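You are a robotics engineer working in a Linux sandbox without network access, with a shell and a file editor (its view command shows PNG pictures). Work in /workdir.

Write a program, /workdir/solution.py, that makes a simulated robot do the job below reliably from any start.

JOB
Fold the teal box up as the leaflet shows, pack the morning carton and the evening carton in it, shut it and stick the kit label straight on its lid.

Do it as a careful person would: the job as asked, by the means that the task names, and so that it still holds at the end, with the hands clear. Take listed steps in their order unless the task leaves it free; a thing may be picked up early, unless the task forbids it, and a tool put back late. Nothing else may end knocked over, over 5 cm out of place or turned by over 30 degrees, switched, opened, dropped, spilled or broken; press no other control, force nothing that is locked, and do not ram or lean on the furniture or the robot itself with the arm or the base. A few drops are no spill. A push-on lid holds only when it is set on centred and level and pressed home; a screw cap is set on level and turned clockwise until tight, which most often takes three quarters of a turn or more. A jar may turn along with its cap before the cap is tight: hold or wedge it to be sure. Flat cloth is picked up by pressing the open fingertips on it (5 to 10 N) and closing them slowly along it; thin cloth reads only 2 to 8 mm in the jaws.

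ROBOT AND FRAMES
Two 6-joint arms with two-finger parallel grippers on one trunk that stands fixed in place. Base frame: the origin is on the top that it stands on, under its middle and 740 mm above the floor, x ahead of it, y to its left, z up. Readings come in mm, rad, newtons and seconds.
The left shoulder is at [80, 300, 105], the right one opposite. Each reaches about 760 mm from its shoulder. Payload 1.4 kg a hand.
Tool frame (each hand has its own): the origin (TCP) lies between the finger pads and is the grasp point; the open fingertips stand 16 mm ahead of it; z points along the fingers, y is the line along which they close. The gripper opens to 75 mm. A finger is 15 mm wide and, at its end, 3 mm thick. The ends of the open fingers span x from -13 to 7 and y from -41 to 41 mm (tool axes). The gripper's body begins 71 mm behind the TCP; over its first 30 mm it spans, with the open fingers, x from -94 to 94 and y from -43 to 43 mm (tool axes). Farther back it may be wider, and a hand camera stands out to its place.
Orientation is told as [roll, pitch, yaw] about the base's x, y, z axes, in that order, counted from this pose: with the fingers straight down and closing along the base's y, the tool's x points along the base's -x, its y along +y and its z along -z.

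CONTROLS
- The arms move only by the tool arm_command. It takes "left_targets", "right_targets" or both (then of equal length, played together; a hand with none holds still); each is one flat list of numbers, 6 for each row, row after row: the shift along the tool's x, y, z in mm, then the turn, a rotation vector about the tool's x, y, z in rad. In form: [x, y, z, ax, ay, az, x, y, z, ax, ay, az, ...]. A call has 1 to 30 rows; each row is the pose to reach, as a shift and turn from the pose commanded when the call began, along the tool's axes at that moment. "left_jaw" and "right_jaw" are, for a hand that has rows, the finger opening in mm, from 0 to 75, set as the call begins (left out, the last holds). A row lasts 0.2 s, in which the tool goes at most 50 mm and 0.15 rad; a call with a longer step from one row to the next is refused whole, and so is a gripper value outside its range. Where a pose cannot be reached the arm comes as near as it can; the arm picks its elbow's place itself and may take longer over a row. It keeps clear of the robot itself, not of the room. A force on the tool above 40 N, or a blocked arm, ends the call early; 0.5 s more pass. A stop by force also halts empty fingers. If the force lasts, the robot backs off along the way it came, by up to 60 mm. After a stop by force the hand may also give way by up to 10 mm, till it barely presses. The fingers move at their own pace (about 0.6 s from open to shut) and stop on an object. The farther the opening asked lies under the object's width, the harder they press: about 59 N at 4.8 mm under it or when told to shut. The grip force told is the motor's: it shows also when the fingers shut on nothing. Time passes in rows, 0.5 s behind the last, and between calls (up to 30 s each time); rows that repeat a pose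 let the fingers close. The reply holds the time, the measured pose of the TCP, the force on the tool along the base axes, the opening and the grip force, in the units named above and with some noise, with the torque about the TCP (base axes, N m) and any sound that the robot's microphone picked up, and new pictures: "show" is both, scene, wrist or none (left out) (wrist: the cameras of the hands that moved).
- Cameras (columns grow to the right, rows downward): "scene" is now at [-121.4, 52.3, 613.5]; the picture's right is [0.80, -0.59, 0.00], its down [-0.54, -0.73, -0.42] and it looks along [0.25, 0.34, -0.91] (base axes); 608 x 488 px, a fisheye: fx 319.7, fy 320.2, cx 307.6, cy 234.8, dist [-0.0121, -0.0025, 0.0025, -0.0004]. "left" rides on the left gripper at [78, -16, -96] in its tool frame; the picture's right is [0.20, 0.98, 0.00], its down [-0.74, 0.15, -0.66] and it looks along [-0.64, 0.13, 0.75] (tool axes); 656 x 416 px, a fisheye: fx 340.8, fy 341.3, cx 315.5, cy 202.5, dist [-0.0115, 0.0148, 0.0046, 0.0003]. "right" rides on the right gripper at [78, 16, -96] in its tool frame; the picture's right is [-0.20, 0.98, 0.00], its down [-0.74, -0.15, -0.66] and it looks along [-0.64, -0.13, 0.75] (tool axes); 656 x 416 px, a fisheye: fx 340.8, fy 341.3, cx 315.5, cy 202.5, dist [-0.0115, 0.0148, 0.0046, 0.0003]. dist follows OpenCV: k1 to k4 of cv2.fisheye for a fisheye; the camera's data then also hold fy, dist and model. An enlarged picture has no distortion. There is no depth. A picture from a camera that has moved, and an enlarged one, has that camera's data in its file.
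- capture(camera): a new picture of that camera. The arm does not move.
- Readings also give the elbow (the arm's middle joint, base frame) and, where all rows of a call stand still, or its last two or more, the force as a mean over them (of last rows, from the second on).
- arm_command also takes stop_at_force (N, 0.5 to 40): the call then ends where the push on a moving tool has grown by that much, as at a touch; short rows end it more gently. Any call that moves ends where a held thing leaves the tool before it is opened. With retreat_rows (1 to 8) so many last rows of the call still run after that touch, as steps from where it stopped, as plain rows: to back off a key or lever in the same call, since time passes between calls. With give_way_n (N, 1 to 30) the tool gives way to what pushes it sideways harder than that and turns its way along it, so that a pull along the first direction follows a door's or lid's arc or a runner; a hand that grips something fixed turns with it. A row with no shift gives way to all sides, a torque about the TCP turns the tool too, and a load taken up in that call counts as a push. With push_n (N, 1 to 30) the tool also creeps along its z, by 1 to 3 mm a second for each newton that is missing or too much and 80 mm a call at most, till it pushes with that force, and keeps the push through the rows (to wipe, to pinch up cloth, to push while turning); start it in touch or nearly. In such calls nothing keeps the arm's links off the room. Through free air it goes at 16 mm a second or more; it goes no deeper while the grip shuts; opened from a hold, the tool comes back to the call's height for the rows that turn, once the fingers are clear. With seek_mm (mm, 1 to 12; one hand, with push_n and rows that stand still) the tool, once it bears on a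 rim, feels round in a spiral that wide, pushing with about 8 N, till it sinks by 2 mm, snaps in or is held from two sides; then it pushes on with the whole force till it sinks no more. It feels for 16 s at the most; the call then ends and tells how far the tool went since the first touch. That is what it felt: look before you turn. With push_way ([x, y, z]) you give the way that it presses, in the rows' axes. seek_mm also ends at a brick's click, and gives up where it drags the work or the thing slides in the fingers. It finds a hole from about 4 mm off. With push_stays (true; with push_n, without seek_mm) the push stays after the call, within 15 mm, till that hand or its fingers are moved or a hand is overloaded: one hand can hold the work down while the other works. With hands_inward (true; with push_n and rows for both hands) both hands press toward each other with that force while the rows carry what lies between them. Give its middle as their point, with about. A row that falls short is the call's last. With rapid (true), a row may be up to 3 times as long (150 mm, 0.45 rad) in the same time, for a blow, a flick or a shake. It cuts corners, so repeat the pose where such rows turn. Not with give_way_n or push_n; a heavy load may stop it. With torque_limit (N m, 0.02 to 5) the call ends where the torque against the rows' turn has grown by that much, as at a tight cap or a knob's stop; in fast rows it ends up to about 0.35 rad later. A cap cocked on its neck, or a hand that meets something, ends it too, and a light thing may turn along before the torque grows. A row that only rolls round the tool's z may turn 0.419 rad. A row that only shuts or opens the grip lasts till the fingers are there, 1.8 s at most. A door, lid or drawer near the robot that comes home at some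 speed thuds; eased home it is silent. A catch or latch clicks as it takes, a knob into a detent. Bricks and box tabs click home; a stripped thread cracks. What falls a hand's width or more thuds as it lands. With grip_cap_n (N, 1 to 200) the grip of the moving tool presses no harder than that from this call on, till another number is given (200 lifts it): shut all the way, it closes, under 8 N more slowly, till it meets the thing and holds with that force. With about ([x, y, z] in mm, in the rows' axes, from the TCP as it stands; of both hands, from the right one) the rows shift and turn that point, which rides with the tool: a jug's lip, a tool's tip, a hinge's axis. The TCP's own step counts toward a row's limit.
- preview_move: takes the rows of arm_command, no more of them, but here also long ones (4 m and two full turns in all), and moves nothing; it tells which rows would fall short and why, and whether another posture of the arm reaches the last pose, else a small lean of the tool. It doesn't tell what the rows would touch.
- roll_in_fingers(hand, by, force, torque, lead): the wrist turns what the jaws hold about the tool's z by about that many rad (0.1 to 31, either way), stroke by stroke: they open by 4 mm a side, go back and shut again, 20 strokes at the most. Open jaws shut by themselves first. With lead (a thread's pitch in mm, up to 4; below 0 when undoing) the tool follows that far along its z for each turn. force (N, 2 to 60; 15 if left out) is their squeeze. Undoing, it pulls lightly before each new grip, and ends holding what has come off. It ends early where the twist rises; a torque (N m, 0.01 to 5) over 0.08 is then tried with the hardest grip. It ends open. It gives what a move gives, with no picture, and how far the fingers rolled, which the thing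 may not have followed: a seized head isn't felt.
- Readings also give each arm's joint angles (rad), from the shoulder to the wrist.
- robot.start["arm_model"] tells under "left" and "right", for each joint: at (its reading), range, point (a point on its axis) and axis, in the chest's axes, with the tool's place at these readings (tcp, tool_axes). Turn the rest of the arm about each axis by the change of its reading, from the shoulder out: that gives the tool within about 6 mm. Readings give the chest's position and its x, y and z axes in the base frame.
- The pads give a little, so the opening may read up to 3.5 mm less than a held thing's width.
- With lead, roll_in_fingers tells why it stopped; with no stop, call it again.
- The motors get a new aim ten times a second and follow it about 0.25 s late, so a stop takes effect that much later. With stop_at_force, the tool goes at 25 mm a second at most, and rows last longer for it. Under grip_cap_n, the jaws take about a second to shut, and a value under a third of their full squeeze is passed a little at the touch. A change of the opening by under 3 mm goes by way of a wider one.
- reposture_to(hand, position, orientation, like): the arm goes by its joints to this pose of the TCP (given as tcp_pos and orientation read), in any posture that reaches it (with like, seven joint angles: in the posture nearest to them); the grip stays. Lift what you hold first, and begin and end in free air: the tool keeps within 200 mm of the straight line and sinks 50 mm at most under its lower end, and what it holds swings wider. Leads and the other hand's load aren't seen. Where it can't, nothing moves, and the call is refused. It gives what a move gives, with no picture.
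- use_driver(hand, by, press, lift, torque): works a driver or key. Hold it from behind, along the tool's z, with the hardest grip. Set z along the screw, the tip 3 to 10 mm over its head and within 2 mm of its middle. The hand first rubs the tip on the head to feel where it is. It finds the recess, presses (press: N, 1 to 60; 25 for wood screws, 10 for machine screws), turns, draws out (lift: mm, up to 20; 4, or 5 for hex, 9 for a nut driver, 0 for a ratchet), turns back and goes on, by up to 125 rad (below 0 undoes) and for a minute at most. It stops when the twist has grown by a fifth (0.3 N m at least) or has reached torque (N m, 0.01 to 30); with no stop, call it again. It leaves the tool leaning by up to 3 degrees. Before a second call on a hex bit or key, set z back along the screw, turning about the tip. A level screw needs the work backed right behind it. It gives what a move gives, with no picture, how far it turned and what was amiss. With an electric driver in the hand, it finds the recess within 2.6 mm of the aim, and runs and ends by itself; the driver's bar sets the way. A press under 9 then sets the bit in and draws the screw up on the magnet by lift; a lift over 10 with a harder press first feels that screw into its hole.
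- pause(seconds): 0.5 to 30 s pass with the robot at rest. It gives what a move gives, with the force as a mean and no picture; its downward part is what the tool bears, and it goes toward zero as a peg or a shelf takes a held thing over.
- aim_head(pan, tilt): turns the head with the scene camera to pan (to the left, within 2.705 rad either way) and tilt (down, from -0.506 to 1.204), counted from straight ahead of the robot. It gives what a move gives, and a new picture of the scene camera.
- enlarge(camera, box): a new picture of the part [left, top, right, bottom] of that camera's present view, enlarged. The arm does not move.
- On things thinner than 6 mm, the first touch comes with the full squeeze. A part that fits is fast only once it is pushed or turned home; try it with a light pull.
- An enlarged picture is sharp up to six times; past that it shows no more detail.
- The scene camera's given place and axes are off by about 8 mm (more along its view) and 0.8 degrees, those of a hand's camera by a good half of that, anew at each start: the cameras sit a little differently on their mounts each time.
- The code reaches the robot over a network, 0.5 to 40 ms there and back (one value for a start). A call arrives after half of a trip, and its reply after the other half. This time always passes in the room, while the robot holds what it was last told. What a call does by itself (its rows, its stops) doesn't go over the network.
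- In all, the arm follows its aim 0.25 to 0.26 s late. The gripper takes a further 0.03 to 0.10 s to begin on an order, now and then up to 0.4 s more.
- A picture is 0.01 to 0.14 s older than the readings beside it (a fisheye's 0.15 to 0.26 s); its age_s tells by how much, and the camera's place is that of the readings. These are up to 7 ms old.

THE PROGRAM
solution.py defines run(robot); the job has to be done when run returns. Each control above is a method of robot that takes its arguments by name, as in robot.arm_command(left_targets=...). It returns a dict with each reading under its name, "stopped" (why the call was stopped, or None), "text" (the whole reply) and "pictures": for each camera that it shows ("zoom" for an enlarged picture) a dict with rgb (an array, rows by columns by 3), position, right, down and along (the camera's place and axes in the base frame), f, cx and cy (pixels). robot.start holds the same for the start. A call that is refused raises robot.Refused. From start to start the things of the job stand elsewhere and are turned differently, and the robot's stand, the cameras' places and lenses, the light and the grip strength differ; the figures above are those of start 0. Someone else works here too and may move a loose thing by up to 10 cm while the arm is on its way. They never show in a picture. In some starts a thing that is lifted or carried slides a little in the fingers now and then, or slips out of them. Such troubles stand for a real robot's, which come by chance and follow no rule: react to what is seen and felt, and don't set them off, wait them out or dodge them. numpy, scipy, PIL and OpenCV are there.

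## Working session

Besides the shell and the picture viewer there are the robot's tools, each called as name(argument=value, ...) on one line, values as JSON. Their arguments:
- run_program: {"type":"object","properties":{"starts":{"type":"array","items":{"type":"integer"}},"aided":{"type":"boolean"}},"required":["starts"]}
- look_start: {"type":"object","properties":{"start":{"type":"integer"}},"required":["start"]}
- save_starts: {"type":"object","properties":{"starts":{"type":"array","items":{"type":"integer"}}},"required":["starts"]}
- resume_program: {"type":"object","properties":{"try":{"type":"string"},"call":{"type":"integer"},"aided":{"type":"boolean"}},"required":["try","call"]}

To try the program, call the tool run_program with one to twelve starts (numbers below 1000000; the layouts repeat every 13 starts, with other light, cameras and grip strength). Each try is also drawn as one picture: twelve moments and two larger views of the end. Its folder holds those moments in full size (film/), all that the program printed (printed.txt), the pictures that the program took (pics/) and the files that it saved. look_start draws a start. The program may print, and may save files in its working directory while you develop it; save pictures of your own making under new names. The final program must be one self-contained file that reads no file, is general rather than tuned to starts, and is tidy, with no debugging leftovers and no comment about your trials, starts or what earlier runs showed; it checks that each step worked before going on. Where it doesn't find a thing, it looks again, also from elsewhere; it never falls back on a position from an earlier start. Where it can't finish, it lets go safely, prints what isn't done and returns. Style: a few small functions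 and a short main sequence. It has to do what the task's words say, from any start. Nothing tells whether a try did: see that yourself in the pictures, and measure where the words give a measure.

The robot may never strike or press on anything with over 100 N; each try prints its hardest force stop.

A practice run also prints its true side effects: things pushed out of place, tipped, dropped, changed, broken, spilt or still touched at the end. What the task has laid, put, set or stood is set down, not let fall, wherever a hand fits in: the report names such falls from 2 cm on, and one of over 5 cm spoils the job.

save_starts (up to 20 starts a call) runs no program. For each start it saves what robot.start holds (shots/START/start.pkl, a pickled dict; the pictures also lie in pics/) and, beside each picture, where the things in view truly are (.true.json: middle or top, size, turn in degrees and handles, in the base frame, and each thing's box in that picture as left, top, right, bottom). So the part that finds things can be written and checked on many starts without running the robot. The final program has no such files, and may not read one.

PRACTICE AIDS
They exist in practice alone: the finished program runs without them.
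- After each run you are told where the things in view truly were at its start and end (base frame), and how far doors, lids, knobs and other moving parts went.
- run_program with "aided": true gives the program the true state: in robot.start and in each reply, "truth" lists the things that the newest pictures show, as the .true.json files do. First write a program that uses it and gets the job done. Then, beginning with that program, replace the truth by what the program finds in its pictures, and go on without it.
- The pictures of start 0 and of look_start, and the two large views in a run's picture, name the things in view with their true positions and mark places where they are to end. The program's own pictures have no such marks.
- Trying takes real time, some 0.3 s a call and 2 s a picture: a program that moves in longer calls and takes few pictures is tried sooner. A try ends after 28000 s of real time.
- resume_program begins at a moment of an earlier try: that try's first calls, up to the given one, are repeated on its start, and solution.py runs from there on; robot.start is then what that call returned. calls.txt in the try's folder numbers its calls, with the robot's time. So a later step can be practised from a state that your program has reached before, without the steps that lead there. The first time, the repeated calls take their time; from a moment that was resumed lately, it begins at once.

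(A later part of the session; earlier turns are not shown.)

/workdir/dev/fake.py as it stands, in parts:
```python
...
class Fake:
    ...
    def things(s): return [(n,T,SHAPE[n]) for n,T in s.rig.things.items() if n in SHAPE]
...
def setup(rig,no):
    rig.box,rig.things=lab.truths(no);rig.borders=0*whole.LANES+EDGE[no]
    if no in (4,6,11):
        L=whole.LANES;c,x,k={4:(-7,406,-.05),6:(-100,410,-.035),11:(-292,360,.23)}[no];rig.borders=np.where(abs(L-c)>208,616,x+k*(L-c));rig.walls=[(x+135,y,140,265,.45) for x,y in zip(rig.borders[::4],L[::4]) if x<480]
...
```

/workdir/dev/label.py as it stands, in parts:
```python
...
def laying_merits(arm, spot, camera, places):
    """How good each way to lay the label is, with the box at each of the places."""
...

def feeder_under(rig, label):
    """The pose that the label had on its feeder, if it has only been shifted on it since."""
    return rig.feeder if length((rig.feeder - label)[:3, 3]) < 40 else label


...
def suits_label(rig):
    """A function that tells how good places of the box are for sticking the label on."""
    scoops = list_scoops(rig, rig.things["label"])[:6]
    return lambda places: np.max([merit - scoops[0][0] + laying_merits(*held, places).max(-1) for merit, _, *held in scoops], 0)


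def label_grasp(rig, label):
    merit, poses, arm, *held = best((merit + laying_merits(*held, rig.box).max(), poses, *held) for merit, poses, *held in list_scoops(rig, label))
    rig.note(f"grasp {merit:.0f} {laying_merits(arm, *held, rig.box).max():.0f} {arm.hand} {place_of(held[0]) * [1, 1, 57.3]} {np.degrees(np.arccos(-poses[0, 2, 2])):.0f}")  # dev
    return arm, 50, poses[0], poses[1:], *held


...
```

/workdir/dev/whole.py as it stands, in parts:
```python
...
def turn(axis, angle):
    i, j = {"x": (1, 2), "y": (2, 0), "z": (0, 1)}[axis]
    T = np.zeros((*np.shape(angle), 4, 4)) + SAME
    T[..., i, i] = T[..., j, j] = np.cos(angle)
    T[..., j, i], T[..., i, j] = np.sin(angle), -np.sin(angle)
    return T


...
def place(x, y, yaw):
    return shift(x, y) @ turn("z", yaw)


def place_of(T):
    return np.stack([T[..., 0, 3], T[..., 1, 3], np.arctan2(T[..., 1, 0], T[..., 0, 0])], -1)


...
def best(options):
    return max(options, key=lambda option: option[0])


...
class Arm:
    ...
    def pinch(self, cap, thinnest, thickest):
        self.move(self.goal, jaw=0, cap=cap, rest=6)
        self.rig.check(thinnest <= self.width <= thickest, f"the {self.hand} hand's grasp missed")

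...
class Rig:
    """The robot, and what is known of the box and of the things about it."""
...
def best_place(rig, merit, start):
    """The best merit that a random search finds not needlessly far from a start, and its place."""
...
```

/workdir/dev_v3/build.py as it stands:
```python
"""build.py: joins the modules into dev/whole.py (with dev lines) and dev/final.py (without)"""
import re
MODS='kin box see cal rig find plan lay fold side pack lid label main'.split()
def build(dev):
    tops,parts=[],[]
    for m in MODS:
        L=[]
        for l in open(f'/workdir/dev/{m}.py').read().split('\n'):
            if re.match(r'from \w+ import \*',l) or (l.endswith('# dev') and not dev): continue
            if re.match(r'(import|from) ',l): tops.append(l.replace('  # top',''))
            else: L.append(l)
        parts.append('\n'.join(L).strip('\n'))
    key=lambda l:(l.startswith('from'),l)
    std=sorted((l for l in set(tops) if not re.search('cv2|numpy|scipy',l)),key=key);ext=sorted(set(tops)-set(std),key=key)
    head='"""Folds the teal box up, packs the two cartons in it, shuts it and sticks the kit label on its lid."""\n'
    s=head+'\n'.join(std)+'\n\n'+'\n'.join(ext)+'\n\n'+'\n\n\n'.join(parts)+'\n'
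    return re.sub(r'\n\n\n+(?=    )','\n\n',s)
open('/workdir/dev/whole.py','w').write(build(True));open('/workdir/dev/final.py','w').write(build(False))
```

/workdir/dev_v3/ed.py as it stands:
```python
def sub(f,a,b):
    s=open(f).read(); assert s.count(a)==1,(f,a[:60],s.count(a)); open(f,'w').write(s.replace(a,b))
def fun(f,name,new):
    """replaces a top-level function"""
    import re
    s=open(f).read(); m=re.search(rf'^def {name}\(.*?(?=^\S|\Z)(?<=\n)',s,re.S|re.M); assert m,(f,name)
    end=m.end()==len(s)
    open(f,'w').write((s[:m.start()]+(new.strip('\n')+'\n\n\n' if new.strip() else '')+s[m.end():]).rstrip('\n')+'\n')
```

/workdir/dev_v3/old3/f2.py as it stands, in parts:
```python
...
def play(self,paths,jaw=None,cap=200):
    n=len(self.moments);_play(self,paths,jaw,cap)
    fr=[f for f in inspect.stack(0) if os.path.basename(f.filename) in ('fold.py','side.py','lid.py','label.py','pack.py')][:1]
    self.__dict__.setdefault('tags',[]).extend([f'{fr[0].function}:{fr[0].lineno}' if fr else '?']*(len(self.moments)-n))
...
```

```bash
cd /workdir/dev; cat > e_.py <<'EOF'
from ed import *
sub('label.py','''def feeder_under(rig, label):''','''def laying_prospect(arm, spot, camera, places):
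    """The merit of the best way to lay the label, allowing for a turn that it takes either way in the pinch."""
    return np.mean([laying_merits(arm, spot @ turn("z", slip), camera, places).max(-1) for slip in (-0.2, 0.2)], 0)


def feeder_under(rig, label):''')
sub('label.py','merit - scoops[0][0] + laying_merits(*held, places).max(-1) for','merit - scoops[0][0] + laying_prospect(*held, places) for')
sub('label.py','best((merit + laying_merits(*held, rig.box).max(), poses, *held)','best((merit + laying_prospect(*held, rig.box), poses, *held)')
EOF
python3 e_.py; python3 build.py
cat > t_.py <<'EOF'
import sys,os,time,numpy as np
import fake,lab,whole as W
for no in map(int,sys.argv[1].split(',')):
    f=fake.Fake(no);rig=W.Rig(f);fake.setup(rig,no)
    for n in ('morning','evening'): rig.things.pop(n)
    rig.folds=dict(back=90,front=90,lid=90,tuck=90)
    rig.box=W.place(*{11:(286.7,-42.7,-1.3),4:(271,-19.6,-1.2)}.get(no,(250,0,-1.57)))
    t=time.time();m=W.suits_label(rig);s0=m(rig.box);s,P=W.best_place(rig,m,rig.box)
    out=[no,round(float(s0)),round(float(s)),(W.place_of(P)*[1,1,57.3]).round()]
    if s0<8: rig.box=P
    arm,_,look,poses,spot,cam=W.label_grasp(rig,rig.things['label'])
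    print(*out,arm.hand,(W.place_of(spot)*[1,1,57.3]).round(),round(np.degrees(np.arccos(-poses[0,2,2]))),[round(W.laying_merits(arm,spot@W.turn("z",np.radians(d)),cam,rig.box).max()) for d in (-20,-12,0,12,20)],round(time.time()-t),flush=True)
EOF
export OMP_NUM_THREADS=1; (timeout 100 python3 t_.py 11,0,1,2,3,5,7 > /tmp/a.txt 2>&1 &  timeout 100 python3 t_.py 6,4,8,9,10,12 > /tmp/b.txt 2>&1; wait); cat /tmp/a.txt /tmp/b.txt
```

```text
11 -28 17 [307. -54. -59.] right [  0. -28.   0.] 55 [-44, 15, 15, 18, 18] 12
0 18 18 [250.   0. -90.] left [-15. -32. -50.] 55 [18, 18, 18, 18, 11] 12
1 14 14 [250.   0. -90.] right [-15. -33. -80.] 55 [14, 14, 14, 14, 14] 13
2 14 14 [250.   0. -90.] right [-15. -33. -90.] 55 [14, 14, 14, 14, 14] 13
3 18 18 [250.   0. -90.] left [-15. -32. -60.] 55 [18, 18, 18, 18, 18] 13
5 18 18 [250.   0. -90.] left [-15. -32. -60.] 55 [18, 18, 18, 18, 18] 13
7 18 18 [250.   0. -90.] left [-15. -33. -70.] 55 [1, 18, 18, 18, 18] 13
6 -12 18 [254.  -2. -83.] right [ 14. -31.  40.] 55 [-43, 16, 18, 18, 18] 13
4 18 18 [271. -20. -69.] right [  7. -30.  20.] 55 [-40, 18, 18, 18, 18] 13
8 8 14 [265. -13. -90.] right [-15. -33. -90.] 55 [14, 14, 14, 14, 14] 13
9 14 14 [250.   0. -90.] right [-15. -33. -90.] 55 [14, 14, 14, 14, 14] 13
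10 14 14 [250.   0. -90.] left [ 15. -33.  90.] 50 [14, 14, 14, 14, 14] 13
12 12 18 [248.  -1. -86.] left [-15. -33. -70.] 50 [1, 18, 18, 18, 18] 13
```

```bash
cd /workdir/dev; cat find.py plan.py | grep -v '# dev$'
```

```text
from rig import *

# ---- Finding things ----

LANES = np.arange(-400, 401, 10.0)
TOPS = {"blank": CARD, "label": 75, "morning": 17, "evening": 17}


def screens(rig):
    """Balls round all of the robot that may stand before the head's camera."""
    return np.vstack([arm.balls(joints(arm.hand, arm.pose)) for arm in rig.arms.values()] + [BODY[BODY[:, 2] > 0]]) + [0, 0, 0, 7]


def look_about(rig, pan=0.0):
    rig.scene = View(rig.call("aim_head", pan=pan, tilt=1.1)["pictures"]["scene"], rig.scene_error, screens(rig))
    return rig.scene


def look_at(rig, points, border=15):
    """An enlarged picture of the points from the head's camera."""
    uv, size = rig.scene.pixels(points), np.array(rig.scene.red.shape[::-1])
    half = min(np.ptp(uv, axis=0).max() / 2 + border, size[1] / 2 - 1)
    middle = np.clip((uv.min(0) + uv.max(0)) / 2, half, size - half - 1)
    part = np.r_[middle - half, middle + half].astype(int).tolist()
    return View(rig.robot.enlarge(camera="scene", box=part)["pictures"]["zoom"], rig.scene_error, screens(rig))


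def likeness(view, name, guess, span, turns=range(0, 360, 10)):
    """How plainly a thing is seen, 1 at best, and the pose of its top face in the plane of a guess and within a span of it."""
    cell = 7 if name == "blank" else 3
    score, T = match(view, name, match(view, name, guess, span, turns, cell)[1], 2 * cell, range(-7, 8), cell / 3)
    steps, drawn = np.arange(-270.0, 270), np.full((540, 540), 255, np.uint8)
    for colour, corners in PATTERNS[name]:
        cv2.fillConvexPoly(drawn, np.int32(corners) + 270, colour)
    seen = view.plan(view.colours, T, steps, steps)
    shown = min(seen[drawn == colour, colour].mean() for colour in dict(PATTERNS[name]))
    return (score, T) if score > 0.22 and shown > 0.28 else (0, None)


def recognise(*arguments):
    return likeness(*arguments)[1]


def spy(rig, name, label):
    """Looks for a thing all over the head's picture, except at the label, which has the colours of a carton."""
    if label is not None and name != "label":
        cv2.fillConvexPoly(rig.scene.colours, np.int32(rig.scene.pixels(carry(label, 1.5 * outline("label")[:4]))), (0, 0, 0, 0))
    span, cell, border = (350, 7, 150) if name == "blank" else (700, 4, 55)
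    rough = match(rig.scene, name, shift(150, 0, TOPS[name]), span, range(0, 360, 10), cell)[1]
    return likeness(look_at(rig, [rough[:3, 3]], border), name, rough, 45)


def search(rig, names):
    """Looks for things with the head, to all sides and with the arms in other postures until they are seen plainly enough."""
    found = dict.fromkeys(names, (0, None))
    for tried, (pan, lean) in enumerate(itertools.product((0.0, -0.8, 0.8), (0, 0.45, -0.35))):
        for arm in rig.arms.values():
            arm.park(PARKED + lean * np.array([1, 1, -1, 0, 0, 0]))
        look_about(rig, pan)
        for name in [name for name in names if found[name][0] < 0.45]:
            found[name] = best([found[name], spy(rig, name, found["label"][1] if "label" in found else rig.things.get("label"))])
        if min(score for score, _ in found.values()) > 0.45 - 0.035 * tried:
            break
    rig.park()
    if tried:
        look_about(rig)
    missing = [name for name in names if found[name][1] is None]
    rig.check(not missing, f"not to be seen: {', '.join(missing)}")
    return {name: T for name, (_, T) in found.items()}


def find_borders(rig):
    """Finds, lane by lane, how far the dark table lies free ahead: up to its edge or to the foot of the standing leaflet."""
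    xs, view = np.arange(200, 620, 4.0), rig.scene
    points = np.stack(np.meshgrid(xs, LANES, [0]), -1)[:, :, 0]
    view.screens = np.vstack([view.screens, [(x, y, height * 0.7, radius + 25) for x, y, radius, height, _ in rig.obstacles()]])
    grey = view.plan(view.green, SAME, xs, LANES)
    hidden = view.screened(points) | (grey == 0) | (panel_at(carry(inverse(rig.box), points)) < 255)
    rise = np.log(grey[:, 4:] + 1) - np.log(grey[:, :-4] + 1)
    steps = median_filter(rise * ~maximum_filter(hidden, (3, 9))[:, 2:-2], (3, 1)) > 0.2
    border = np.where(steps.any(1), steps.argmax(1) + 3, len(xs) - 1)
    seen = (hidden & (xs > 290) & (xs < xs[border, None])).sum(1) < 3
    seen[border.argmin()] |= not seen.any()
    rig.borders = median_filter(np.minimum(xs[border], np.interp(LANES, LANES[seen], median_filter(xs[border[seen]], 7))), 5)
    # Where the table is deep, what cuts the view of it short is something that stands on it.
    if np.percentile(rig.borders, 80) > 450:
        rig.walls = [(x + 135, y, 140, 265, 0.45) for x, y in zip(rig.borders[::4], LANES[::4]) if x < 480]


def survey(rig):
    """Finds the flat blank, the cartons, the label and the free part of the table."""
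    rig.things, rig.walls = search(rig, TOPS), []
    rig.box = shift(z=-CARD) @ rig.things.pop("blank")
    find_borders(rig)


def locate(rig, panels=(), least=0.6):
    """Finds the box anew, with the angles of its loose walls and of some more panels; if too little fits, it is sought all about."""
    if rig.scene is None:
        return
    panels = dict.fromkeys([wall for wall, fast in (("back", 180), ("front", 82)) if 0 < rig.folds.get(wall, 0) < fast] + list(panels))
    held = any(rig.folds.get(hand + " inner") == 90 for hand in SIDE)
    ranges = {name: {"base": (-80, 0), "back": (66 * held, 110)}.get(name, (0, 110)) for name in panels}
    box, folds, share = fit_box(look_at(rig, rig.card()), rig.box, rig.folds, ranges)
    if share < least and not any(arm.trail for arm in rig.arms.values()):
        rig.park()
        agreement, steps = overlap(look_about(rig), rig.box), np.arange(-140, 141, 20)
        places = rig.box @ place(*grid(steps, steps, np.arange(-0.9, 1, 0.15)))
        rig.box = rough_fit(rig.scene, best((agreement(B, rig.folds), B) for B in places)[1], rig.folds, {})[0]
        box, folds, share = fit_box(look_at(rig, rig.card(), 25), rig.box, rig.folds, ranges)
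    rig.check(share > 0.4, "the box does not look as it should")
    rig.box = box
    rig.folds.update({name: folds[name] if abs(folds[name]) > 7 else 0 for name in panels})


def relocate(rig, **folds):
    """Finds the box anew close by while the hands hide most of it and keep panels at known angles."""
    rig.folds.update(folds)
    if rig.scene is not None:
        box, _, share = fit_box(look_at(rig, rig.card()), rig.box, rig.folds, {})
        if share > 0.55:
            rig.box = box
from find import *

# ---- Choosing the box's place by rehearsing a step ----

# The mast and the arms' feet as posts; flat card slides under them.
FEET = np.array([(18, 0, 26, 400, 0.25), *((76, s * y, 26, 150, 0) for s in (1, -1) for y in range(220, 381, 32))])


class StandIn(Arm):
    """An arm that only notes the stations that it is sent to."""

    pose = property(lambda self: self.goal)
    felt = property(lambda self: self.push)

    def travel(self, station, jaw=None):
        self.release()
        self.rig.play({self: self.way([station], 999)[-1:]}, jaw)

    def park(self):
        self.release()
        self.rig.busy.pop(self.hand, None)


class Rehearsal(Rig):
    """Goes through a step without the robot, to tell how much room the arms would have with the box at other places."""

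    def __init__(self, rig, hand, step):
        super().__init__(rig.robot)
        self.real, self.folds, self.borders, self.walls = rig, dict(rig.folds), 0 * LANES, rig.walls
        self.arms, self.busy, self.moments = {hand: StandIn(self, hand) for hand in SIDE}, {}, []
        self.shapes = {tuple(self.folds.items())}
        self.swept = {}
        step(self.arms[hand])
        for arm in self.in_turn():
            arm.park()

    def check(self, good, complaint):
        pass

    def call(self, control, **arguments):
        pass

    def will_sweep(self, **folds):
        self.swept = folds

    def play(self, paths, jaw=None, cap=200):
        self.shapes.add(tuple(self.folds.items()))
        rim = np.vstack([folded({**self.folds, **folds})[::6] for folds in [{}] + [self.swept] * bool(self.swept)])
        tall = rim[rim[:, 2] > 100]
        for arm, path in paths.items():
            arm.jaw = arm.jaw if jaw is None else jaw
            for arm.goal, arm.push in path[::-5][::-1]:
                self.busy[arm.hand] = arm.goal, arm.push, arm.jaw
                self.moments.append((dict(self.busy), tall))

    def room(self, places):
        rooms, known = [], {}
        for moment, tall in self.moments:
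            for hand, (T, push, jaw) in moment.items():
                if id(T) not in known:
                    arm = self.real.arms[hand]
                    q = arm.joints(places @ T)
                    # The robot keeps clear of itself by the poses that it is told, which lead by what the joints give.
                    led = q + give(hand, q, places[..., :3, :3] @ push)
                    known[id(T)] = own = balls(hand, np.stack([joints(hand, places @ T), led]))
                    rooms += [arm.room(places @ T, jaw), leeway(led) + 12, body_gap(own).min(0) - 5]
                if len(tall) and (id(T), len(tall)) not in known:
                    known[id(T), len(tall)] = card = as_balls(carry(places[..., None, :, :], tall))
                    rooms.append(gap(known[id(T)][0][FOREARM_BALLS], card) + 5)
            if len(moment) == 2:
                rooms.append(gap(*(known[id(T)][..., :13, :] for T, *_ in moment.values())).min(0))
        return np.min(rooms, 0)


def crowding(places, points, posts, low=22):
    """How badly points of the box would be in the way of posts at each of the places; low posts matter less."""
    spots = as_balls(carry(places[..., None, :, :], points))
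    return np.max([((25 - post_gap(spots, post[None])) / 10) ** 3 * min(post[3] / low, 1) for post in posts], 0, initial=0)


def overhang(rig, places, points):
    """How far points of the box lie beyond the free table."""
    spots = carry(places[..., None, :, :], np.array(points, float))
    return (spots[..., 0] - np.interp(spots[..., 1], LANES, rig.borders)).max(-1)


def ill_luck(rig, attempt, places):
    """How often an attempt has gone wrong with the box at about each of the places."""
    return sum(np.exp(-length(place_of(inverse(B) @ places) / [30, 30, 0.2]) ** 2) for failed, B in rig.mishaps if failed == attempt)


def judge(rig, hand, step, spare=8):
    """A function that tells how good places of the box are for a step: by the room, up to 15, less what speaks against them."""
    rehearsal = Rehearsal(rig, hand, step)
    rims = np.array([folded(dict(folds))[::5] for folds in rehearsal.shapes])
    passed, raised = (np.unique(np.vstack(points), axis=0) for points in (rims, rims[:, rims[..., 2].max(0) > 15]))

    def merit(places):
        over = overhang(rig, places, [(-70, 51.5, 0), (70, 51.5, 0)]) + spare - 13 * (rig.folds.get("back", 0) > 60)
        against = crowding(places, passed, rig.obstacles()) + crowding(places, raised, FEET) + 2 * np.maximum(over, 0)
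        remote = np.maximum(np.abs(places[..., :2, 3]) - [335, 190], 0).sum(-1) / 14
        return np.minimum(rehearsal.room(places), 15) - against - remote - 6 * ill_luck(rig, (step, hand), places)

    return merit


def all_of(*merits):
    return lambda places: np.min([merit(places) for merit in merits], 0)


def any_of(*merits):
    return lambda places: np.max([merit(places) for merit in merits], 0)


def best_place(rig, merit, start):
    """The best merit that a random search finds not needlessly far from a start, and its place."""
    draw, fittest = rig.chance.uniform, start[None]
    others = np.vstack([place_of(start) + draw(-1, 1, (200, 3)) * [70, 150, 0.6], draw([160, -280, -2.4], [340, 280, -0.75], (300, 3))])
    for spread in (0.6, 0.3, 0.12, 0):
        places = np.concatenate([fittest, place(*others.T)])
        scores = merit(places) - length(place_of(inverse(start) @ places) * [0.02, 0.02, 3])
        fittest = places[np.argsort(-scores)[:5]]
        others = place_of(fittest).repeat(50, 0) + spread * draw(-1, 1, (250, 3)) * [70, 150, 0.6]
    return scores.max(), fittest[0]
```

```bash
cd /workdir/dev; cat lay.py fold.py | grep -v '# dev$'
```

```text
from plan import *

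# ---- The flat blank: learning the arms' errors from it, and laying it out ----

# The middle and the mean radius of its friction on the table.
BALANCE, SPREAD = np.array([0.0, 50.0, 0.0]), 125.0
# Spots on the right half of its edge where a fingertip may push it, with the way inward.
EDGES = [(20, -110.3, 0, 1), (70, -110.3, 0, 1), (131, -78, -1, 0), (185, -47, 0, 1), (210.5, -28, -1, 0), (210.5, 28, -1, 0),
         (185, 47, 0, -1), (131, 78, -1, 0), (127, 170, -1, 0), (105, 194, -0.33, -0.94), (73, 230, -1, 0), (30, 262, 0, -1)]


def viewpoints(arm, count):
    """Widely differing poses above the middle of the table, from each of which the hand's camera sees much of the blank."""
    rig = arm.rig
    rim, middle = carry(rig.box, RIM_POINT[::3]), [215, 0.5 * rig.box[1, 3] + 60 * SIDE[arm.hand], 0]

    def draw(roll):
        p = middle + rig.chance.uniform([-110, -130, 50], [110, 130, 115])
        away = unit((p - [60, 300 * SIDE[arm.hand], 0]) * [1, 1, 0])
        lean = rig.chance.uniform(-0.1, 0.9) * away + rig.chance.uniform(-0.5, 0.5) * np.cross(away, Z)
        return aim(p, lean - Z, -away) @ turn("z", roll + rig.chance.uniform(-0.3, 0.3))

    for roll in np.linspace(-1.5, 1.5, count):
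        poses = np.array([draw(roll) for _ in range(300)])
        poses = poses[arm.room(poses) > 28][:12]
        cameras = (poses @ mount(arm.hand))[:, None]
        rays = unit(carry(inverse(cameras), rim))
        seen = (rays[..., 2] > 0.6) & (np.abs(rays[..., 1] + 0.15) < 0.4)
        yield from poses[np.argsort((seen * unit(cameras[..., :3, 3] - rim)[..., 2]).sum(1))[-1:]]


def calibrate(rig):
    """Learns the errors of both arms and of the head's camera, and the blank's exact place, from their views of it."""
    sights, tips, before = {}, {}, rig.box
    for hand, arm in rig.arms.items():
        looks = []
        for T in viewpoints(arm, 11):
            arm.travel(T, jaw=OPEN)
            looks.append((arm.look(), arm.q))
        arm.park()
        sights[hand] = [(q, *sight) for view, q in looks if (sight := sight_blank(view, rig.box))]
        rig.check(len(sights[hand]) > 5, f"the {hand} hand's camera hardly sees the box")
        tips[hand] = looks[0][0], sight_fingertips([view for view, _ in looks], mount(hand))
    locate(rig)
    rig.check(length(place_of(inverse(before) @ rig.box)) < 12, "the box was moved while the hands looked at it")
    errors, blank, rest = fit_errors(sights, tips, rig.box)
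    sight = sight_blank(view := look_at(rig, rig.card()), rig.box)
    rig.check(sight and rest < 4, "the cameras' views of the box do not agree")
    rig.box, rig.scene_error = blank, rig.scene_error @ inverse(view.pose) @ blank @ sight[0]
    for hand, arm in rig.arms.items():
        arm.errors = errors[hand]


def list_pushes(edges):
    """The ways to push the blank: the spot on its edge, the direction and how the blank then moves, step by step."""
    pushes = []
    for (x, y, dx, dy), s, slant in itertools.product(edges, (1, -1), (-0.3, 0, 0.3)):
        spot, way = np.array([s * x, y, 0.0]), carry(turn("z", slant), [s * dx, dy, 0])
        spin = np.cross(spot - BALANCE, way) / (SPREAD**2 + np.sum((spot - BALANCE) ** 2))
        step = shift(*spot + 8 * way) @ turn("z", 8 * spin[2]) @ shift(*-spot)
        pushes.append((spot, way, [np.linalg.matrix_power(step, n) for n in range(26)]))
    return [np.array(column) for column in zip(*pushes)]


def pushing_pose(arm, spot, way, places):
    """The room for it and the pose in the blank's frame with which trailing fingertips can follow it through the places."""
    across = np.cross(way, Z)
    poses = np.array([aim(spot, lean * across - trail * way - Z, camera) for trail in (0.15, 0.4)
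                      for lean in (-0.6, -0.3, 0, 0.3, 0.6) for camera in (across, -across, way)])
    poses = poses @ shift(np.where(poses[:, 2, 0] > 0, 5, -5.8), 0, -16.3)
    ends = np.array([places[0] @ shift(*-20 * way), places[-1]])
    passed, rim = np.vstack([ends, shift(z=40) @ ends, places[::4]])[:, None], folded(arm.rig.folds)[::3]
    room = arm.room(passed @ poses)
    if len(raised := rim[rim[:, 2] > 25]):
        own = seen_from(passed, balls(arm.hand, joints(arm.hand, passed @ poses)))
        room = np.minimum(room, gap(own[..., :13, :], as_balls(raised)) + 3)
    return best(zip(room.min(0), poses))


def plan_push(rig, goal):
    """The push that brings the blank nearest to the goal: its spot's number, arm, pose and direction, and the places passed."""
    spots, ways, steps = list_pushes([edge for edge in EDGES if edge[1] < 51 or not rig.folds.get("back")])
    places = rig.box @ steps
    off = length(carry(places, BALANCE) - carry(goal, BALANCE))
    rearmost = carry(places[..., None, :, :], RIM_POINT[RIM_CORNER])[..., 0].min(-1)
    risk = 7 * np.sqrt(crowding(places, folded(rig.folds)[::5], rig.obstacles(), low=60))
    # The longer the push, the less sure is where it ends.
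    over = overhang(rig, places, [BALANCE]) + 36 + 1.2 * np.arange(26)
    risk += 4 * np.maximum(over, 0) + 40 * np.maximum(over - np.maximum(over[:, :1], 0), 0) + 5 * np.maximum(-110 - rearmost, 0)
    cost = np.hypot(0.8 * off, 150 * place_of(inverse(goal) @ places)[..., 2]) + 0.3 * off
    cost += risk + 2 * np.maximum.accumulate(risk, 1) + [[150 * ill_luck(rig, i // 3, rig.box)] for i in range(len(spots))]
    for i, n in zip(*np.unravel_index(np.argsort(cost[:, 1:], None), (len(spots), 25))):
        for arm in sorted(rig.arms.values(), key=lambda arm: arm.side * carry(rig.box, spots[i])[1]):
            room, T = pushing_pose(arm, spots[i], ways[i], places[i, :n + 2])
            if room > 10:
                return int(i) // 3, arm, T, ways[i], places[i, :n + 2]
    raise Trouble("the flat box lies out of reach")


def push_blank(arm, T, way, places):
    rig, poses = arm.rig, np.vstack([[places[0] @ shift(*-16 * way)], places @ shift(*-2 * way)]) @ T
    pushes = np.vstack([0 * Z, 0 * Z, 1.2 * places[1:, :3, :3] @ way]) - 0.6 * Z
    # Beyond the table's edge the card droops, so the fingertips go lower there.
    poses = shift(z=-np.clip(0.4 * (overhang(rig, poses, [TIP]) - 15), 0, 10)) @ poses
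    arm.travel(shift(z=40) @ poses[0], jaw=1)
    arm.will_leave()
    arm.move(shift(z=8) @ poses[0], *zip(poses, pushes), step=9)
    arm.leave(shift(z=12) @ places[-1] @ shift(*-6 * way) @ T, shift(z=40) @ places[-1] @ T)
    rig.box = places[-1]
    arm.park()
    locate(rig)


def lay_out(rig, steps):
    """Pushes the blank to a place that suits the steps, with its lid pointing away from the robot."""
    merit = all_of(*(any_of(*(judge(rig, hand, step, 35) for hand in SIDE)) for step in steps))
    start = rig.box if rig.box[0, 1] > 0.6 else place(np.median(rig.borders) - 110, rig.box[1, 3] / 2, -np.pi / 2)
    _, goal = best_place(rig, lambda places: merit(places) - 30 * (1 - places[..., 0, 1]) - (110 - places[..., 0, 3]).clip(0) / 4, start)
    for pushes in range(16):
        if merit(rig.box) > merit(goal) - 6 - pushes:
            return
        number, arm, T, way, places = plan_push(rig, goal)
        rig.mishaps.append((number, rig.box))
        push_blank(arm, T, way, places)
        start, end, now = carry(np.array([places[0], places[-1], rig.box]) @ T, TIP)
        if length(now - start) > 0.3 * length(end - start):
            rig.mishaps.pop()
    raise Trouble("the flat box could not be brought between the arms")
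from lay import *

# ---- Back wall, front wall and ears ----


def hold(arm, spot, force, stance):
    """Presses the flat card onto the table with the shut fingers."""
    def at(z, force=0):
        return arm.at((*spot, z), stance, CORNER, -force * Z)

    arm.other.park()
    arm.travel(at(35), jaw=1)
    arm.move(at(20), at(12), at(7), at(CARD), at(CARD, force))
    arm.will_leave((at(35), 1))


def follow(arm, at, angles, parts, most):
    """Goes along an arc in several parts, each of which makes up for the hand's lag in the one before."""
    lag = np.zeros(3)
    for part in np.array_split(angles, parts):
        arm.move(*[at(angle, lag) for angle in part], step=14)
        behind = arm.lag(at(part[-1], 0))
        arm.rig.check(length(behind) < 2 * most, f"the {arm.hand} hand is stuck")
        lag = np.clip(lag + behind, -most, most)


def take_edge(arm, x, top=40, turning=0.5):
    """One open finger's corner presses against the wing's cut edge and takes it up by friction; tells whether it held."""
    point, outward, radius = (CORNER[0], -22.5, CORNER[2]), ray(Y, X, 19), 178 - 0.347 * x

    def at(angle, behind=0, force=0, lift=0):
        spot = (x, 51.5, 0) + radius * ray(Y, Z, angle) + behind * outward
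        edge = shift(*arm.mirror * spot) @ hinged(0 * Z, "z", -19 * arm.side) @ hinged(0 * Z, "x", turning * angle - 8)
        push = lift * ray(Y, Z, angle + 90) - force * ray(outward, Z, angle)
        return arm.at(0 * Z, (30, 0, 90), point, box=arm.rig.box @ edge)[0], arm.rig.box[:3, :3] @ (arm.mirror * push)

    arm.travel(at(14, 16), jaw=45)
    arm.move(*[at(angle, 8) for angle in (8, 4, 2, 1)], at(0, 7, 0, -2), at(0, 3, 1.5, -1.5), at(0, 0, 3.5, -1), at(0, 0, 5.5, -1), rest=1)
    arm.will_leave((at(top - 8, 25), 45))
    angles = np.r_[0:2:0.4, 2:8:1.2, np.linspace(8, top, 14)]
    arm.move(at(0, 0, 5.5, -0.5), *[at(a, 0, min(5.5, 7 - a / 10), min(1.2, a / 8)) for a in angles])
    if held := length(arm.where(point)[1:] - [51.5, 0]) > radius - 7:
        arm.rig.call("pause", seconds=4)
        arm.rig.folds["back"] = 0.5 * top - 6
        arm.move(*[at(top - 20 * (1 - share), 0, 3 * share, share) for share in (0.8, 0.6, 0.4, 0.2, 0)], at(top - 20, 9))
    return held


def lift_lid(arm):
    """An edge that lies on the table gives little hold; a short lift then leaves it standing off the table for the next try."""
    hold(arm.other, (0, -10), 13, (25, 0, 90))
    for x in (95, 103, 88):
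        if take_edge(arm, x):
            return
        take_edge(arm, x + 8, 28, 0.85)
    raise Trouble("the finger slips off the card's edge")


def sweep_back(arm, stance, force, top):
    """The shut fingers reach behind the wing's edge and lead the lid and the back wall up; the crease needs time to set."""
    start = arm.rig.folds.get("back") or 18

    def at(angle, shifted=0, force=0, bite=0):
        upright = max(angle, 90)
        where = (97, 51.5, 1.5) + 145 * ray(Y, Z, angle) - min(19, 1.5 * start) * ray(Y, Z, upright) - 4 * ray(Y, Z, upright + 90)
        push = force * ray(Y, Z, angle + 90) - bite * max(0, np.cos(np.radians(angle))) ** 2 * ray(Y, Z, angle)
        return arm.at(where + shifted, stance(angle), CORNER, push)

    behind = (12 + start / 6) * Y
    arm.travel(at(start, behind + 40 * Z), jaw=1)
    arm.move(at(start, behind), at(start), at(start, bite=2.6), step=12)
    arm.rig.will_sweep(back=min(top - 14, 100))
    follow(arm, lambda angle, lag: at(angle, lag, force * min(1, (angle - start) / 20), 2.6), np.linspace(start + 4, top, 16), 4, 15)
    arm.rig.call("pause", seconds=9)
    arm.rig.folds["back"] = 0.54 * top
    arm.move(*[at(top - share * (0.42 * top + 10), 0, (1 - share) * force) for share in np.linspace(0, 1, 9)], step=16)
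    arm.rise(35)


def bend_back(arm):
    hold(arm.other, (34, -22), 13, (25, 3, 90))
    sweep_back(arm, lambda angle: (35, min(0.3 * angle - 10, 14), min(70 + angle / 3, 90)), 1.1, 98)


def raise_back(arm):
    hold(arm.other, (120, 0), 13, (40, 0, 0))
    sweep_back(arm, lambda angle: (38, 8, 90), 1.3, 142)


def tip_over(arm):
    """Presses the raised lid down, so that the box comes to lie on it or to lean on what stands behind."""
    def on_lid(angle, above=0):
        return arm.at((40, 51.5, 5 + above) + 95 * ray(Y, Z, angle), (25, max(0, angle - 50), 90), CORNER)

    rig = arm.rig
    back, lowest = rig.folds.get("back") or 47, 23 if rig.walls else 3
    arm.travel(on_lid(back + 12, 25), jaw=1)
    arm.move(*[on_lid(angle) for angle in np.linspace(back + 10, lowest, 12)], step=12)
    rig.folds.update(back=back, base=lowest - back)
    arm.leave(on_lid(lowest, 60))
    arm.park()
    locate(rig, ["base"])
    rig.check(rig.folds["base"] < -18, "the box does not stay on its back")


def bend_front(arm):
    """Takes the front wall, which stands in the air while the box lies on its back, and folds it against the table."""
    def on_wall(tilt, slope, before=0, above=0):
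        box = arm.rig.box @ hinged((0, 51.5, 0), "x", -tilt) @ hinged((0, -51.5, 1.5), "x", tilt + 90 - slope)
        return arm.at((30, -51.5 - before, 34 - before / 4 + above), (30, 0, 90), CORNER, box=box)

    arm.other.park()
    if not arm.rig.folds.get("base"):
        tip_over(arm)
    tilt = -arm.rig.folds["base"]
    arm.travel(on_wall(tilt, tilt + 35, 22, 45), jaw=60)
    arm.move(on_wall(tilt, tilt + 35, 22), step=12)
    arm.pinch(30, 1, 6)
    arm.move(*[on_wall(share * tilt, 102 + share * (tilt - 67), share * 22) for share in np.linspace(1, 0, 14)], rest=14)
    arm.rig.folds.update(base=0, front=54)
    arm.move(on_wall(0, 85))
    arm.will_leave((on_wall(0, 85, 20, 10), 50), (on_wall(0, 85, 20, 50), 50))


def on_front(arm, slope=91, force=0, lifted=0, above=0, along=53, lean=17):
    box = shift(z=lifted) @ arm.rig.box @ hinged((0, -51.5, 1.5), "x", 90 - slope)
    return arm.at((along, -51.5, 32 + above), (lean, 0, 90), CORNER, -force * Z, box)


def on_front_end(arm, *angle_and_force, **options):
    """A grip on the front wall that leaves the other hand room for the ears."""
    return on_front(arm, *angle_and_force, **options, along=62, lean=22 if arm.rig.folds.get(arm.hand + " outer", 0) > 25 else 33)


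def on_side(arm, slope=90, force=0, lifted=0):
    along = -5 if arm.rig.folds.get(arm.other.hand + " inner", 0) > 75 else 12
    return arm.at((85, along, 26 + lifted), (0, 50, 0), TIP, -force * Z)


def grip_front(arm, grip=on_front):
    """Takes the leaning front wall between the upright fingers, which sets it upright, and presses it onto the table."""
    def astride_front(slope, above=0):
        return shift(*arm.rig.box[:3, 1] * (3 - 45 * np.cos(np.radians(slope)))) @ grip(arm, 85, above=above - 2)[0], 0 * Z

    slope = arm.rig.folds.get("front", 54)
    arm.travel(astride_front(slope, 50), jaw=50)
    arm.move(astride_front(slope), step=14)
    arm.pinch(40, 1, 6)
    arm.grip, arm.rig.folds["front"], rest = grip, 90, max(slope - 2, 62)
    arm.will_leave((astride_front(rest, 5), 50), (astride_front(rest, 50), 50), springs={"front": rest})
    if slope < 60:
        arm.move(grip(arm), grip(arm, 100, 6), rest=20)
    arm.move(grip(arm), grip(arm, force=8))


def grip_side(arm):
    """Clamps a finished side wall, and with it the ears within."""
    before = shift(*arm.rig.box[:3, :3] @ [15 * arm.side, -35, 0]) @ on_side(arm, lifted=60)[0], 0 * Z
    arm.travel(before, jaw=34)
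    arm.move(on_side(arm, lifted=50), on_side(arm), step=14)
    arm.pinch(45, 6.5, 12)
    arm.grip = on_side
    arm.will_leave((on_side(arm, lifted=50), 30), (before, 30))
    arm.move(on_side(arm, force=8))


def take_hold(arm, grip):
    if arm.grip is not grip:
        arm.rig.park()
        locate(arm.rig)
        arm.rig.mishaps.append(((grip, arm.hand), arm.rig.box))
        if grip is on_side:
            grip_side(arm)
        else:
            grip_front(arm, grip)
        arm.rig.mishaps.pop()
        locate(arm.rig)


def fold_flap(arm, name, at, force, top):
    """Pushes an ear or a wing well past its place, to which it then springs back."""
    start = arm.rig.folds.get(name, 0)
    arm.travel(at(start - 24, 35 * X + 25 * Z), jaw=1)
    arm.move(at(start - 24, 25 * X), at(start - 24), step=14)
    follow(arm, lambda angle, lag: at(angle, lag, force), np.linspace(start, top, 12), 3, 8)
    arm.rig.call("pause", seconds=5)
    arm.rig.folds[name] = 88
    arm.leave(*[at(angle) for angle in (130, 110, 90, 70)], at(70, 30 * X + 28 * Z))


def fold_ear(arm, wall):
    """The push on a back ear raises the back wall for a while."""
    def at(angle, shifted=0, force=0):
        stance, slope = (21, 0, 90), rest
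        if wall == "back":
            *stance, slope = (np.interp(angle, *course) for course in (([90, 140], [53, 42]), ([0, 50], [15, 33]), ([65, 125], [0, 80]),
                                                                       ([0, 20, 70, 130], [rest, 88, 86, 74])))
        way = ray(X, -s * Y, angle + 90)
        where = carry(hinged((0, s * 51.5, 1.5), "x", s * (slope - 90)), (85, s * 51.5, 34) + 34 * ray(X, -s * Y, angle) - 8 * way)
        return arm.at(where + shifted, stance, TIP, force * way)

    take_hold(arm.other, on_front_end)
    s, rest = PANELS[wall][1][1], arm.rig.folds[wall]
    fold_flap(arm, f"{arm.hand} {wall} ear", at, 1.3, 154 + 4 * s)


def fold_front_ear(arm):
    fold_ear(arm, "front")


def fold_back_ear(arm):
    fold_ear(arm, "back")
```

```bash
cd /workdir/dev; cat pack.py lid.py | grep -v '# dev$'
```

```text
from side import *

# ---- The cartons ----


def approach(rig, name, plan):
    """Brings a hand before a thing as planned, and follows the thing until the hand's camera finds it where it should be."""
    for _ in range(5):
        thing = rig.things.pop(name) if name in rig.things else search(rig, [name])[name]
        arm, jaw, before, *details = plan(thing)
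        rig.things[name] = thing
        arm.other.park()
        arm.travel(thing @ before, jaw=jaw)
        seen = recognise(view := arm.look(), name, rig.things.pop(name), 130)
        if seen is not None:
            rig.things[name] = seen
            if length(place_of(inverse(thing) @ seen) * [1, 1, 60]) < 14:
                return arm, *details
    raise Trouble(f"the hand's camera does not find the {name}")


def carton_room(arm, poses, places, jaw=54):
    """The room of an open hand at poses and on its way down to them, with the open box at the places."""
    rooms = []
    for T in (poses, shift(z=90 - poses[..., 2, 3]) @ poses):
        own = seen_from(places, balls(arm.hand, joints(arm.hand, T))[..., [1, 2, 3, 4, 10, 11, 12], :])
        lid = seen_from(panel_frames(arm.rig.folds)["lid"], own)
        gaps = block_gap(own, (0, 0, 30), (88, 53, 30)), block_gap(lid, (0, 158, 0), (128, 52, 3)), block_gap(lid, (0, 236, 0), (74, 27, 3))
        rooms.append(np.minimum(arm.room(T, jaw), np.min(gaps, 0) + 14))
    return np.min(rooms, 0).clip(max=25)


def list_grasps(arm, carton, height):
    """An arm's ways to take a carton: merit, drawback, opening, the pose in the carton's frame and two in the box's to put it in."""
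    flip, skew, tilt, aside = grid((0, np.pi), (-0.25, 0, 0.25), (-1, 0, 1), (-1, 0, 1))
    across = max(-SIDE[arm.hand] * carton[1, 3], 0) * max(130 - carton[0, 3], 0) / 400

    def options(grasp, along):
        """The closing fingers set a carton straight that they meet a little askew."""
        for jaw, tilted, shifted, depth in ((OPEN, 0.12 * tilt, 8 * aside, 12), (58, 0.24 * tilt, aside, 9.5)):
            takes = turn("z", flip) @ shift(along, shifted, -depth) @ turn("z", skew) @ turn("x", tilted) @ grasp
            room = carton_room(arm, carton @ takes, arm.rig.box, jaw)
            merits = room + np.minimum(room - 3, 0) - 25 * (abs(skew) + abs(tilted)) - 0.4 * abs(shifted) - (OPEN - jaw) / 5
            yield merits.max(), jaw, takes[merits.argmax()]

    for lean, along in itertools.product(np.arange(-0.3, 0.65, 0.15), (-28, -14, 0, 14, 28)):
        grasp = turn("y", lean) @ aim([0, 0, 16], -Z, X)
        merit, jaw, take = best(options(grasp, along))
        puts = shift(0, 5, height + 5) @ turn("z", np.array([0, np.pi])) @ shift(along / 2) @ grasp
        yield merit - across, 5 * abs(lean - 0.2) + 20 * max(-lean, 0) + 0.2 * abs(along), jaw, take, puts


def suits_carton(arm, carton, height):
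    """A function that tells how good places of the box are for packing a carton."""
    grasps = sorted(list_grasps(arm, carton, height), key=lambda grasp: grasp[1] - grasp[0])[:7]
    return lambda places: np.max([np.minimum(carton_room(arm, carton @ take, places), carton_room(arm, places @ put, places)).clip(max=merit) - drawback
                                  for merit, drawback, _, take, puts in grasps for put in puts], 0)


def best_grasp(rig, carton, height):
    return best((min(merit, carton_room(arm, rig.box @ put, rig.box)) - drawback, arm, jaw, take, put) for arm in rig.arms.values()
                for merit, drawback, jaw, take, puts in list_grasps(arm, carton, height) for put in puts)


def list_drags(rig, carton, height):
    """The ways to draw a carton aside with the shut fingertips on its top: merit, arm, opening, first pose and last."""
    lean, azimuth, spin = grid((0, 0.3, 0.6), *[np.radians(np.arange(0, 360, 45))] * 2)
    firsts = turn("z", azimuth) @ turn("y", lean) @ turn("z", spin) @ aim([0, 0, 16], -Z, X)
    for way in [shift(*45 * ray(X, Y, angle)) for angle in range(0, 360, 45)]:
        rim = as_balls(carry(carton @ way, np.transpose(grid((-46, -23, 0, 23, 46), (-23, 0, 23), [0]))))
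        free = min(plate_gap(rim), gap(rim, np.vstack([BODY, as_balls(rig.card())])), post_gap(rim - (0, 0, 17, 0), rig.obstacles()))
        if free > 5 > overhang(rig, carton @ way, outline("morning")):
            gain = best_grasp(rig, carton @ way, height)[0]
            for arm in rig.arms.values():
                rooms = carton_room(arm, np.array([carton @ firsts, carton @ way @ firsts]), rig.box, 1).min(0) - 10 * lean
                yield min(gain, rooms.max()) + rooms.max() / 20 - 10, arm, 1, firsts[rooms.argmax()], way @ firsts[rooms.argmax()]


def reach_carton(rig, name, height):
    """Brings an open hand over a carton, after drawing it into the open if it is hard to grasp where it lies."""
    def plan(carton):
        merit, arm, jaw, first, last = grasp = best_grasp(rig, carton, height)
        if merit < -3 and tried < 2:
            merit, arm, jaw, first, last = best([grasp, *list_drags(rig, carton, height)])
        rig.check(merit > -60, "the carton lies out of reach")
        return arm, jaw, shift(z=50) @ first, first, last

    for tried in range(3):
        arm, first, last = approach(rig, name, plan)
        if arm.jaw > 1:
            return arm, first, last
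        first, last = rig.things[name] @ [first, last]
        arm.land(shift(z=8) @ first, first, (first, -3 * Z))
        arm.move((last, 1.5 * unit((last - first)[:3, 3]) - 4 * Z), step=5)
        rig.things[name] = shift(*(arm.pose - first)[:2, 3]) @ rig.things[name]
        arm.rise(50)


def bring_to_box(arm, station):
    """Brings a hand to a station in the box's frame, and again if the box is then found elsewhere or the hand had to clear the view."""
    for _ in range(3):
        arm.travel((box := arm.rig.box) @ station)
        locate(arm.rig, least=0.4)
        if length(place_of(inverse(box) @ arm.rig.box)) < 12:
            if length((arm.goal - box @ station)[:3, 3]) > 20:
                arm.travel(arm.rig.box @ station)
            return
    raise Trouble("the box does not stay in its place")


def set_down(arm, T):
    arm.move(shift(z=10) @ T, T, (T, -2 * Z), step=10)
    arm.load = []
    arm.move(arm.goal, jaw=54, rest=3)


def pack(rig, name, height):
    """Takes a carton and puts it in the box, or back where it lay if something gets in the way."""
    arm, take, put = reach_carton(rig, name, height)
    load = [(4, *carry(inverse(take), (x, 0, -8)) * [1, 0, 1], 30) for x in (-25, 25)]
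    take, above = rig.things.pop(name) @ take, shift(z=100 - put[2, 3]) @ put
    before = shift(y=-45) @ above
    arm.move(shift(z=45) @ take, shift(z=15) @ take, take, step=10)
    arm.pinch(40, 39, 51)
    arm.load = load
    try:
        arm.rise(55)
        bring_to_box(arm, before)
        rig.check(39 < arm.width < 49, f"the {name} carton has slipped out")
        arm.move(rig.box @ above, step=10)
        set_down(arm, rig.box @ put)
    except Trouble:
        if arm.load and 39 < arm.width < 49:
            arm.travel(shift(z=55) @ take)
            set_down(arm, take)
            arm.rise(55)
        raise
    arm.leave(*rig.box @ [above, before])


def is_packed(rig, name, height):
    seen = recognise(look_at(rig, rig.card()), name, rig.box @ shift(0, 5, height + TOPS[name]), 45)
    return seen is not None and (np.abs(carry(inverse(rig.box) @ seen, outline(name))[:, :2]) < [82, 55]).all()
from pack import *

# ---- The lid ----

# The states by which the lid is shut: the angles of back wall and lid, the rear fingertip's distance from the lid's edge,
# the hand's lean to the front, its opening, its push on the lid and its pull toward the hinge.
HALF_SHUT = (90, 52, 20, -15, OPEN, 2.8, 1.5)
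BENDING = [(90, 52, 30, -15, 71, 2.6, 2.4), (90, 52, 38, -15, 67, 2.6, 2.4), (90, 52, 40, -15, 63, 2.6, 1), (90, 52, 40, -11, 59, 2, 1.5),
           (90, 52, 40, -6, 55, 1.3, 2.4), (90, 52, 40, -2, 51, 1, 3.1), (90, 52, 40, 1, 47, 0.8, 3.8), (90, 53, 40, 5, 43, 0.8, 4.3)]
TUCKING = [(90, 59, 40, 10, 43, 1, 4.3), (90, 65, 40, 16, 43, 1, 4.3), (90, 72, 40, 22, 43, 1, 4.3)]
PRESSING = [(90, 74, 40, 21, 47, 2.5, 2.5), (90, 75, 40, 16, 54, 3, 1), (90, 76, 40, 10, 62, 3, 0.5), (89, 85, 40, 0, 62, 4, 0),
            (89, 93, 40, 0, 62, 9, -1)]


def fold_wing(arm):
    """The push on a wing draws the back wall upright."""
    def at(angle, shifted=0, force=0):
        lid = panel_frames({**folds, "back": np.interp(angle, [0, 30, 110, 150], [folds["back"], 90, 90, 87])})["lid"]
        where = carry(lid, (76.6, 156, 1.5) + 41 * ray(X, Z, angle) - 6 * ray(X, Z, angle + 90))
        stance = 52, np.interp(angle, [0, 70], [16, 35]), np.interp(angle, [70, 130], [0, 80])
        return arm.at(where + shifted, stance, TIP, force * lid[:3, :3] @ ray(X, Z, angle + 82))

    take_hold(arm.other, on_side)
    folds = arm.rig.folds
    fold_flap(arm, arm.hand + " wing", at, 2.7, 158)


def fold_tuck(arm):
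    """Bends the tuck flap so far alone that it stays springy enough to hold the lid shut."""
    def at(angle, back=0):
        folds = {**arm.rig.folds, "lid": arm.rig.folds.get("lid", 0) - max(angle - 60, 0) / 8, "tuck": angle}
        flap = panel_frames(folds)["tuck"] @ shift(0, 210, 1.5) @ turn("x", -np.pi / 2)
        return arm.at((55, 0, 28), (55, 0, 90), (0.5, 0, 16 + back), box=arm.rig.box @ flap)

    take_hold(arm.other, on_side)
    start = arm.rig.folds.get("tuck", 0)
    arm.travel(at(start, 50), jaw=50)
    arm.move(at(start), step=14)
    arm.pinch(30, 1, 6)
    arm.move(*[at(angle) for angle in np.linspace(start, 100, 21)])
    arm.rig.call("pause", seconds=7)
    arm.rig.folds["tuck"] = 57
    arm.move(*[at(angle) for angle in np.linspace(100, 59, 9)])
    arm.will_leave((at(59, 50), 14))


def on_lid(arm, x, y, above=0, force=0, stance=(35, 10, 0)):
    return arm.at((x, y, LID_TOP + 1.5 + above), stance, TIP, -force * Z)


def hold_rim(arm):
    def at(above, force=0):
        return arm.at((85.5, -12, 62 + above), (45, 10, 0), (3, -2, 16), -force * Z)

    arm.rig.park()
    locate(arm.rig)
    arm.travel(at(30), jaw=1)
    arm.land(at(8), at(0), at(0, 3))
    arm.move(at(0, 13))
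    arm.will_leave((at(30), 1))


def astride_lid(arm, back, lid, spot, lean, jaw, push=0, pull=0, shifted=0):
    """The open fingers astride the lid's edge: the rear one bears on the lid, the front one stands before the tuck flap."""
    top = panel_frames({"back": back, "lid": lid})["lid"]
    edge = shift(*arm.mirror * (carry(top, (5, 210 - spot, 0)) + shifted)) @ turn("x", np.radians(lean))
    return arm.at(0 * Z, (38, 0, 90), (5.8, -jaw / 2, 16), box=arm.rig.box @ edge)[0], (arm.rig.box @ top)[:3, :3] @ (0, -pull, push)


def lead_lid(arm, states, extra=0 * Z, gain=0.8):
    """Goes through states of the lid; where the soft arm falls short of one, it adds to its force. Gives the force so added."""
    across = arm.rig.box[:3, 1:3]
    for state in states:
        pose, push = astride_lid(arm, *state)
        for _ in range(2):
            arm.move((pose, push + extra), jaw=None if state[4] == arm.jaw else state[4], step=4)
            arm.will_leave(*[(arm.at(where, (38, 0, 90)), OPEN) for where in (arm.where() + 12 * Z, (90, -20, 190))])
            arm.rig.check(arm.other.felt[2] < -6, "the hand has slid off the rim")
            arms, miss = levers(arm.hand, arm.q) @ across, gain * (carry(pose, TIP) - carry(arm.pose, TIP)) @ across
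            extra = across @ np.clip(extra @ across + np.linalg.solve(1e3 * arms.T @ (arms / STIFFNESS[:, None]), miss), -3, 3)
            if length(miss) < 3:
                break
    return extra


def shut_lid(arm):
    """The rear finger leads the lid down, while the front one bends the tuck flap in behind the front wall."""
    hold_rim(arm.other)
    rig, lid = arm.rig, min(arm.rig.folds.get("lid", 0), 85)
    start = (rig.folds["back"], lid, 16, 0, OPEN, 1, 0)
    arm.travel(astride_lid(arm, *start[:5], shifted=(30, 14, 45)), jaw=OPEN)
    arm.move(astride_lid(arm, *start[:5], shifted=(0, 14, lid / 8)), astride_lid(arm, *start), step=10)
    if lid < 70:
        extra = lead_lid(arm, np.linspace(start, HALF_SHUT, 5)[1:])
        relocate(rig, back=90, lid=50)
        extra = lead_lid(arm, BENDING, extra)
        relocate(rig, lid=55, tuck=105)
        rig.folds["tuck"] = 57
        rig.check(length(arm.felt) > 2.8, "the tuck flap has slipped from the fingers")
        lead_lid(arm, TUCKING, extra)
    lead_lid(arm, PRESSING[3 * (lid >= 70):], gain=0)
    rig.call("pause", seconds=8)
    arm.rise(40)
    rig.folds.update(lid=90, tuck=90)


def is_shut(rig):
    """Looks for card above the box with a hand's camera from the side, since the head may look along a lid that stands ajar."""
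    def beside(arm):
        return arm.at((150, -10, 115), (38, 0, 90))[0]

    rig.park()
    arm = max(rig.arms.values(), key=lambda arm: arm.room(beside(arm)))
    arm.travel(beside(arm), jaw=OPEN)
    view, angles = arm.look(), np.arange(0, 79, 3)
    probes = (-74 * arm.side, 51.5, 60) + 80 * ray(Z, -Y, angles[:, None])
    ajar = angles[sample(view.colours[..., TEAL], view.pixels(carry(rig.box, probes)), 0) > 0.5]
    if len(ajar) > 1:
        rig.folds.update(lid=max(ajar[0], min(rig.folds["lid"], 35)), tuck=55)
    else:
        rig.folds.update(lid=181 - rig.folds["back"], tuck=90)
    arm.park()
    return len(ajar) < 2
```

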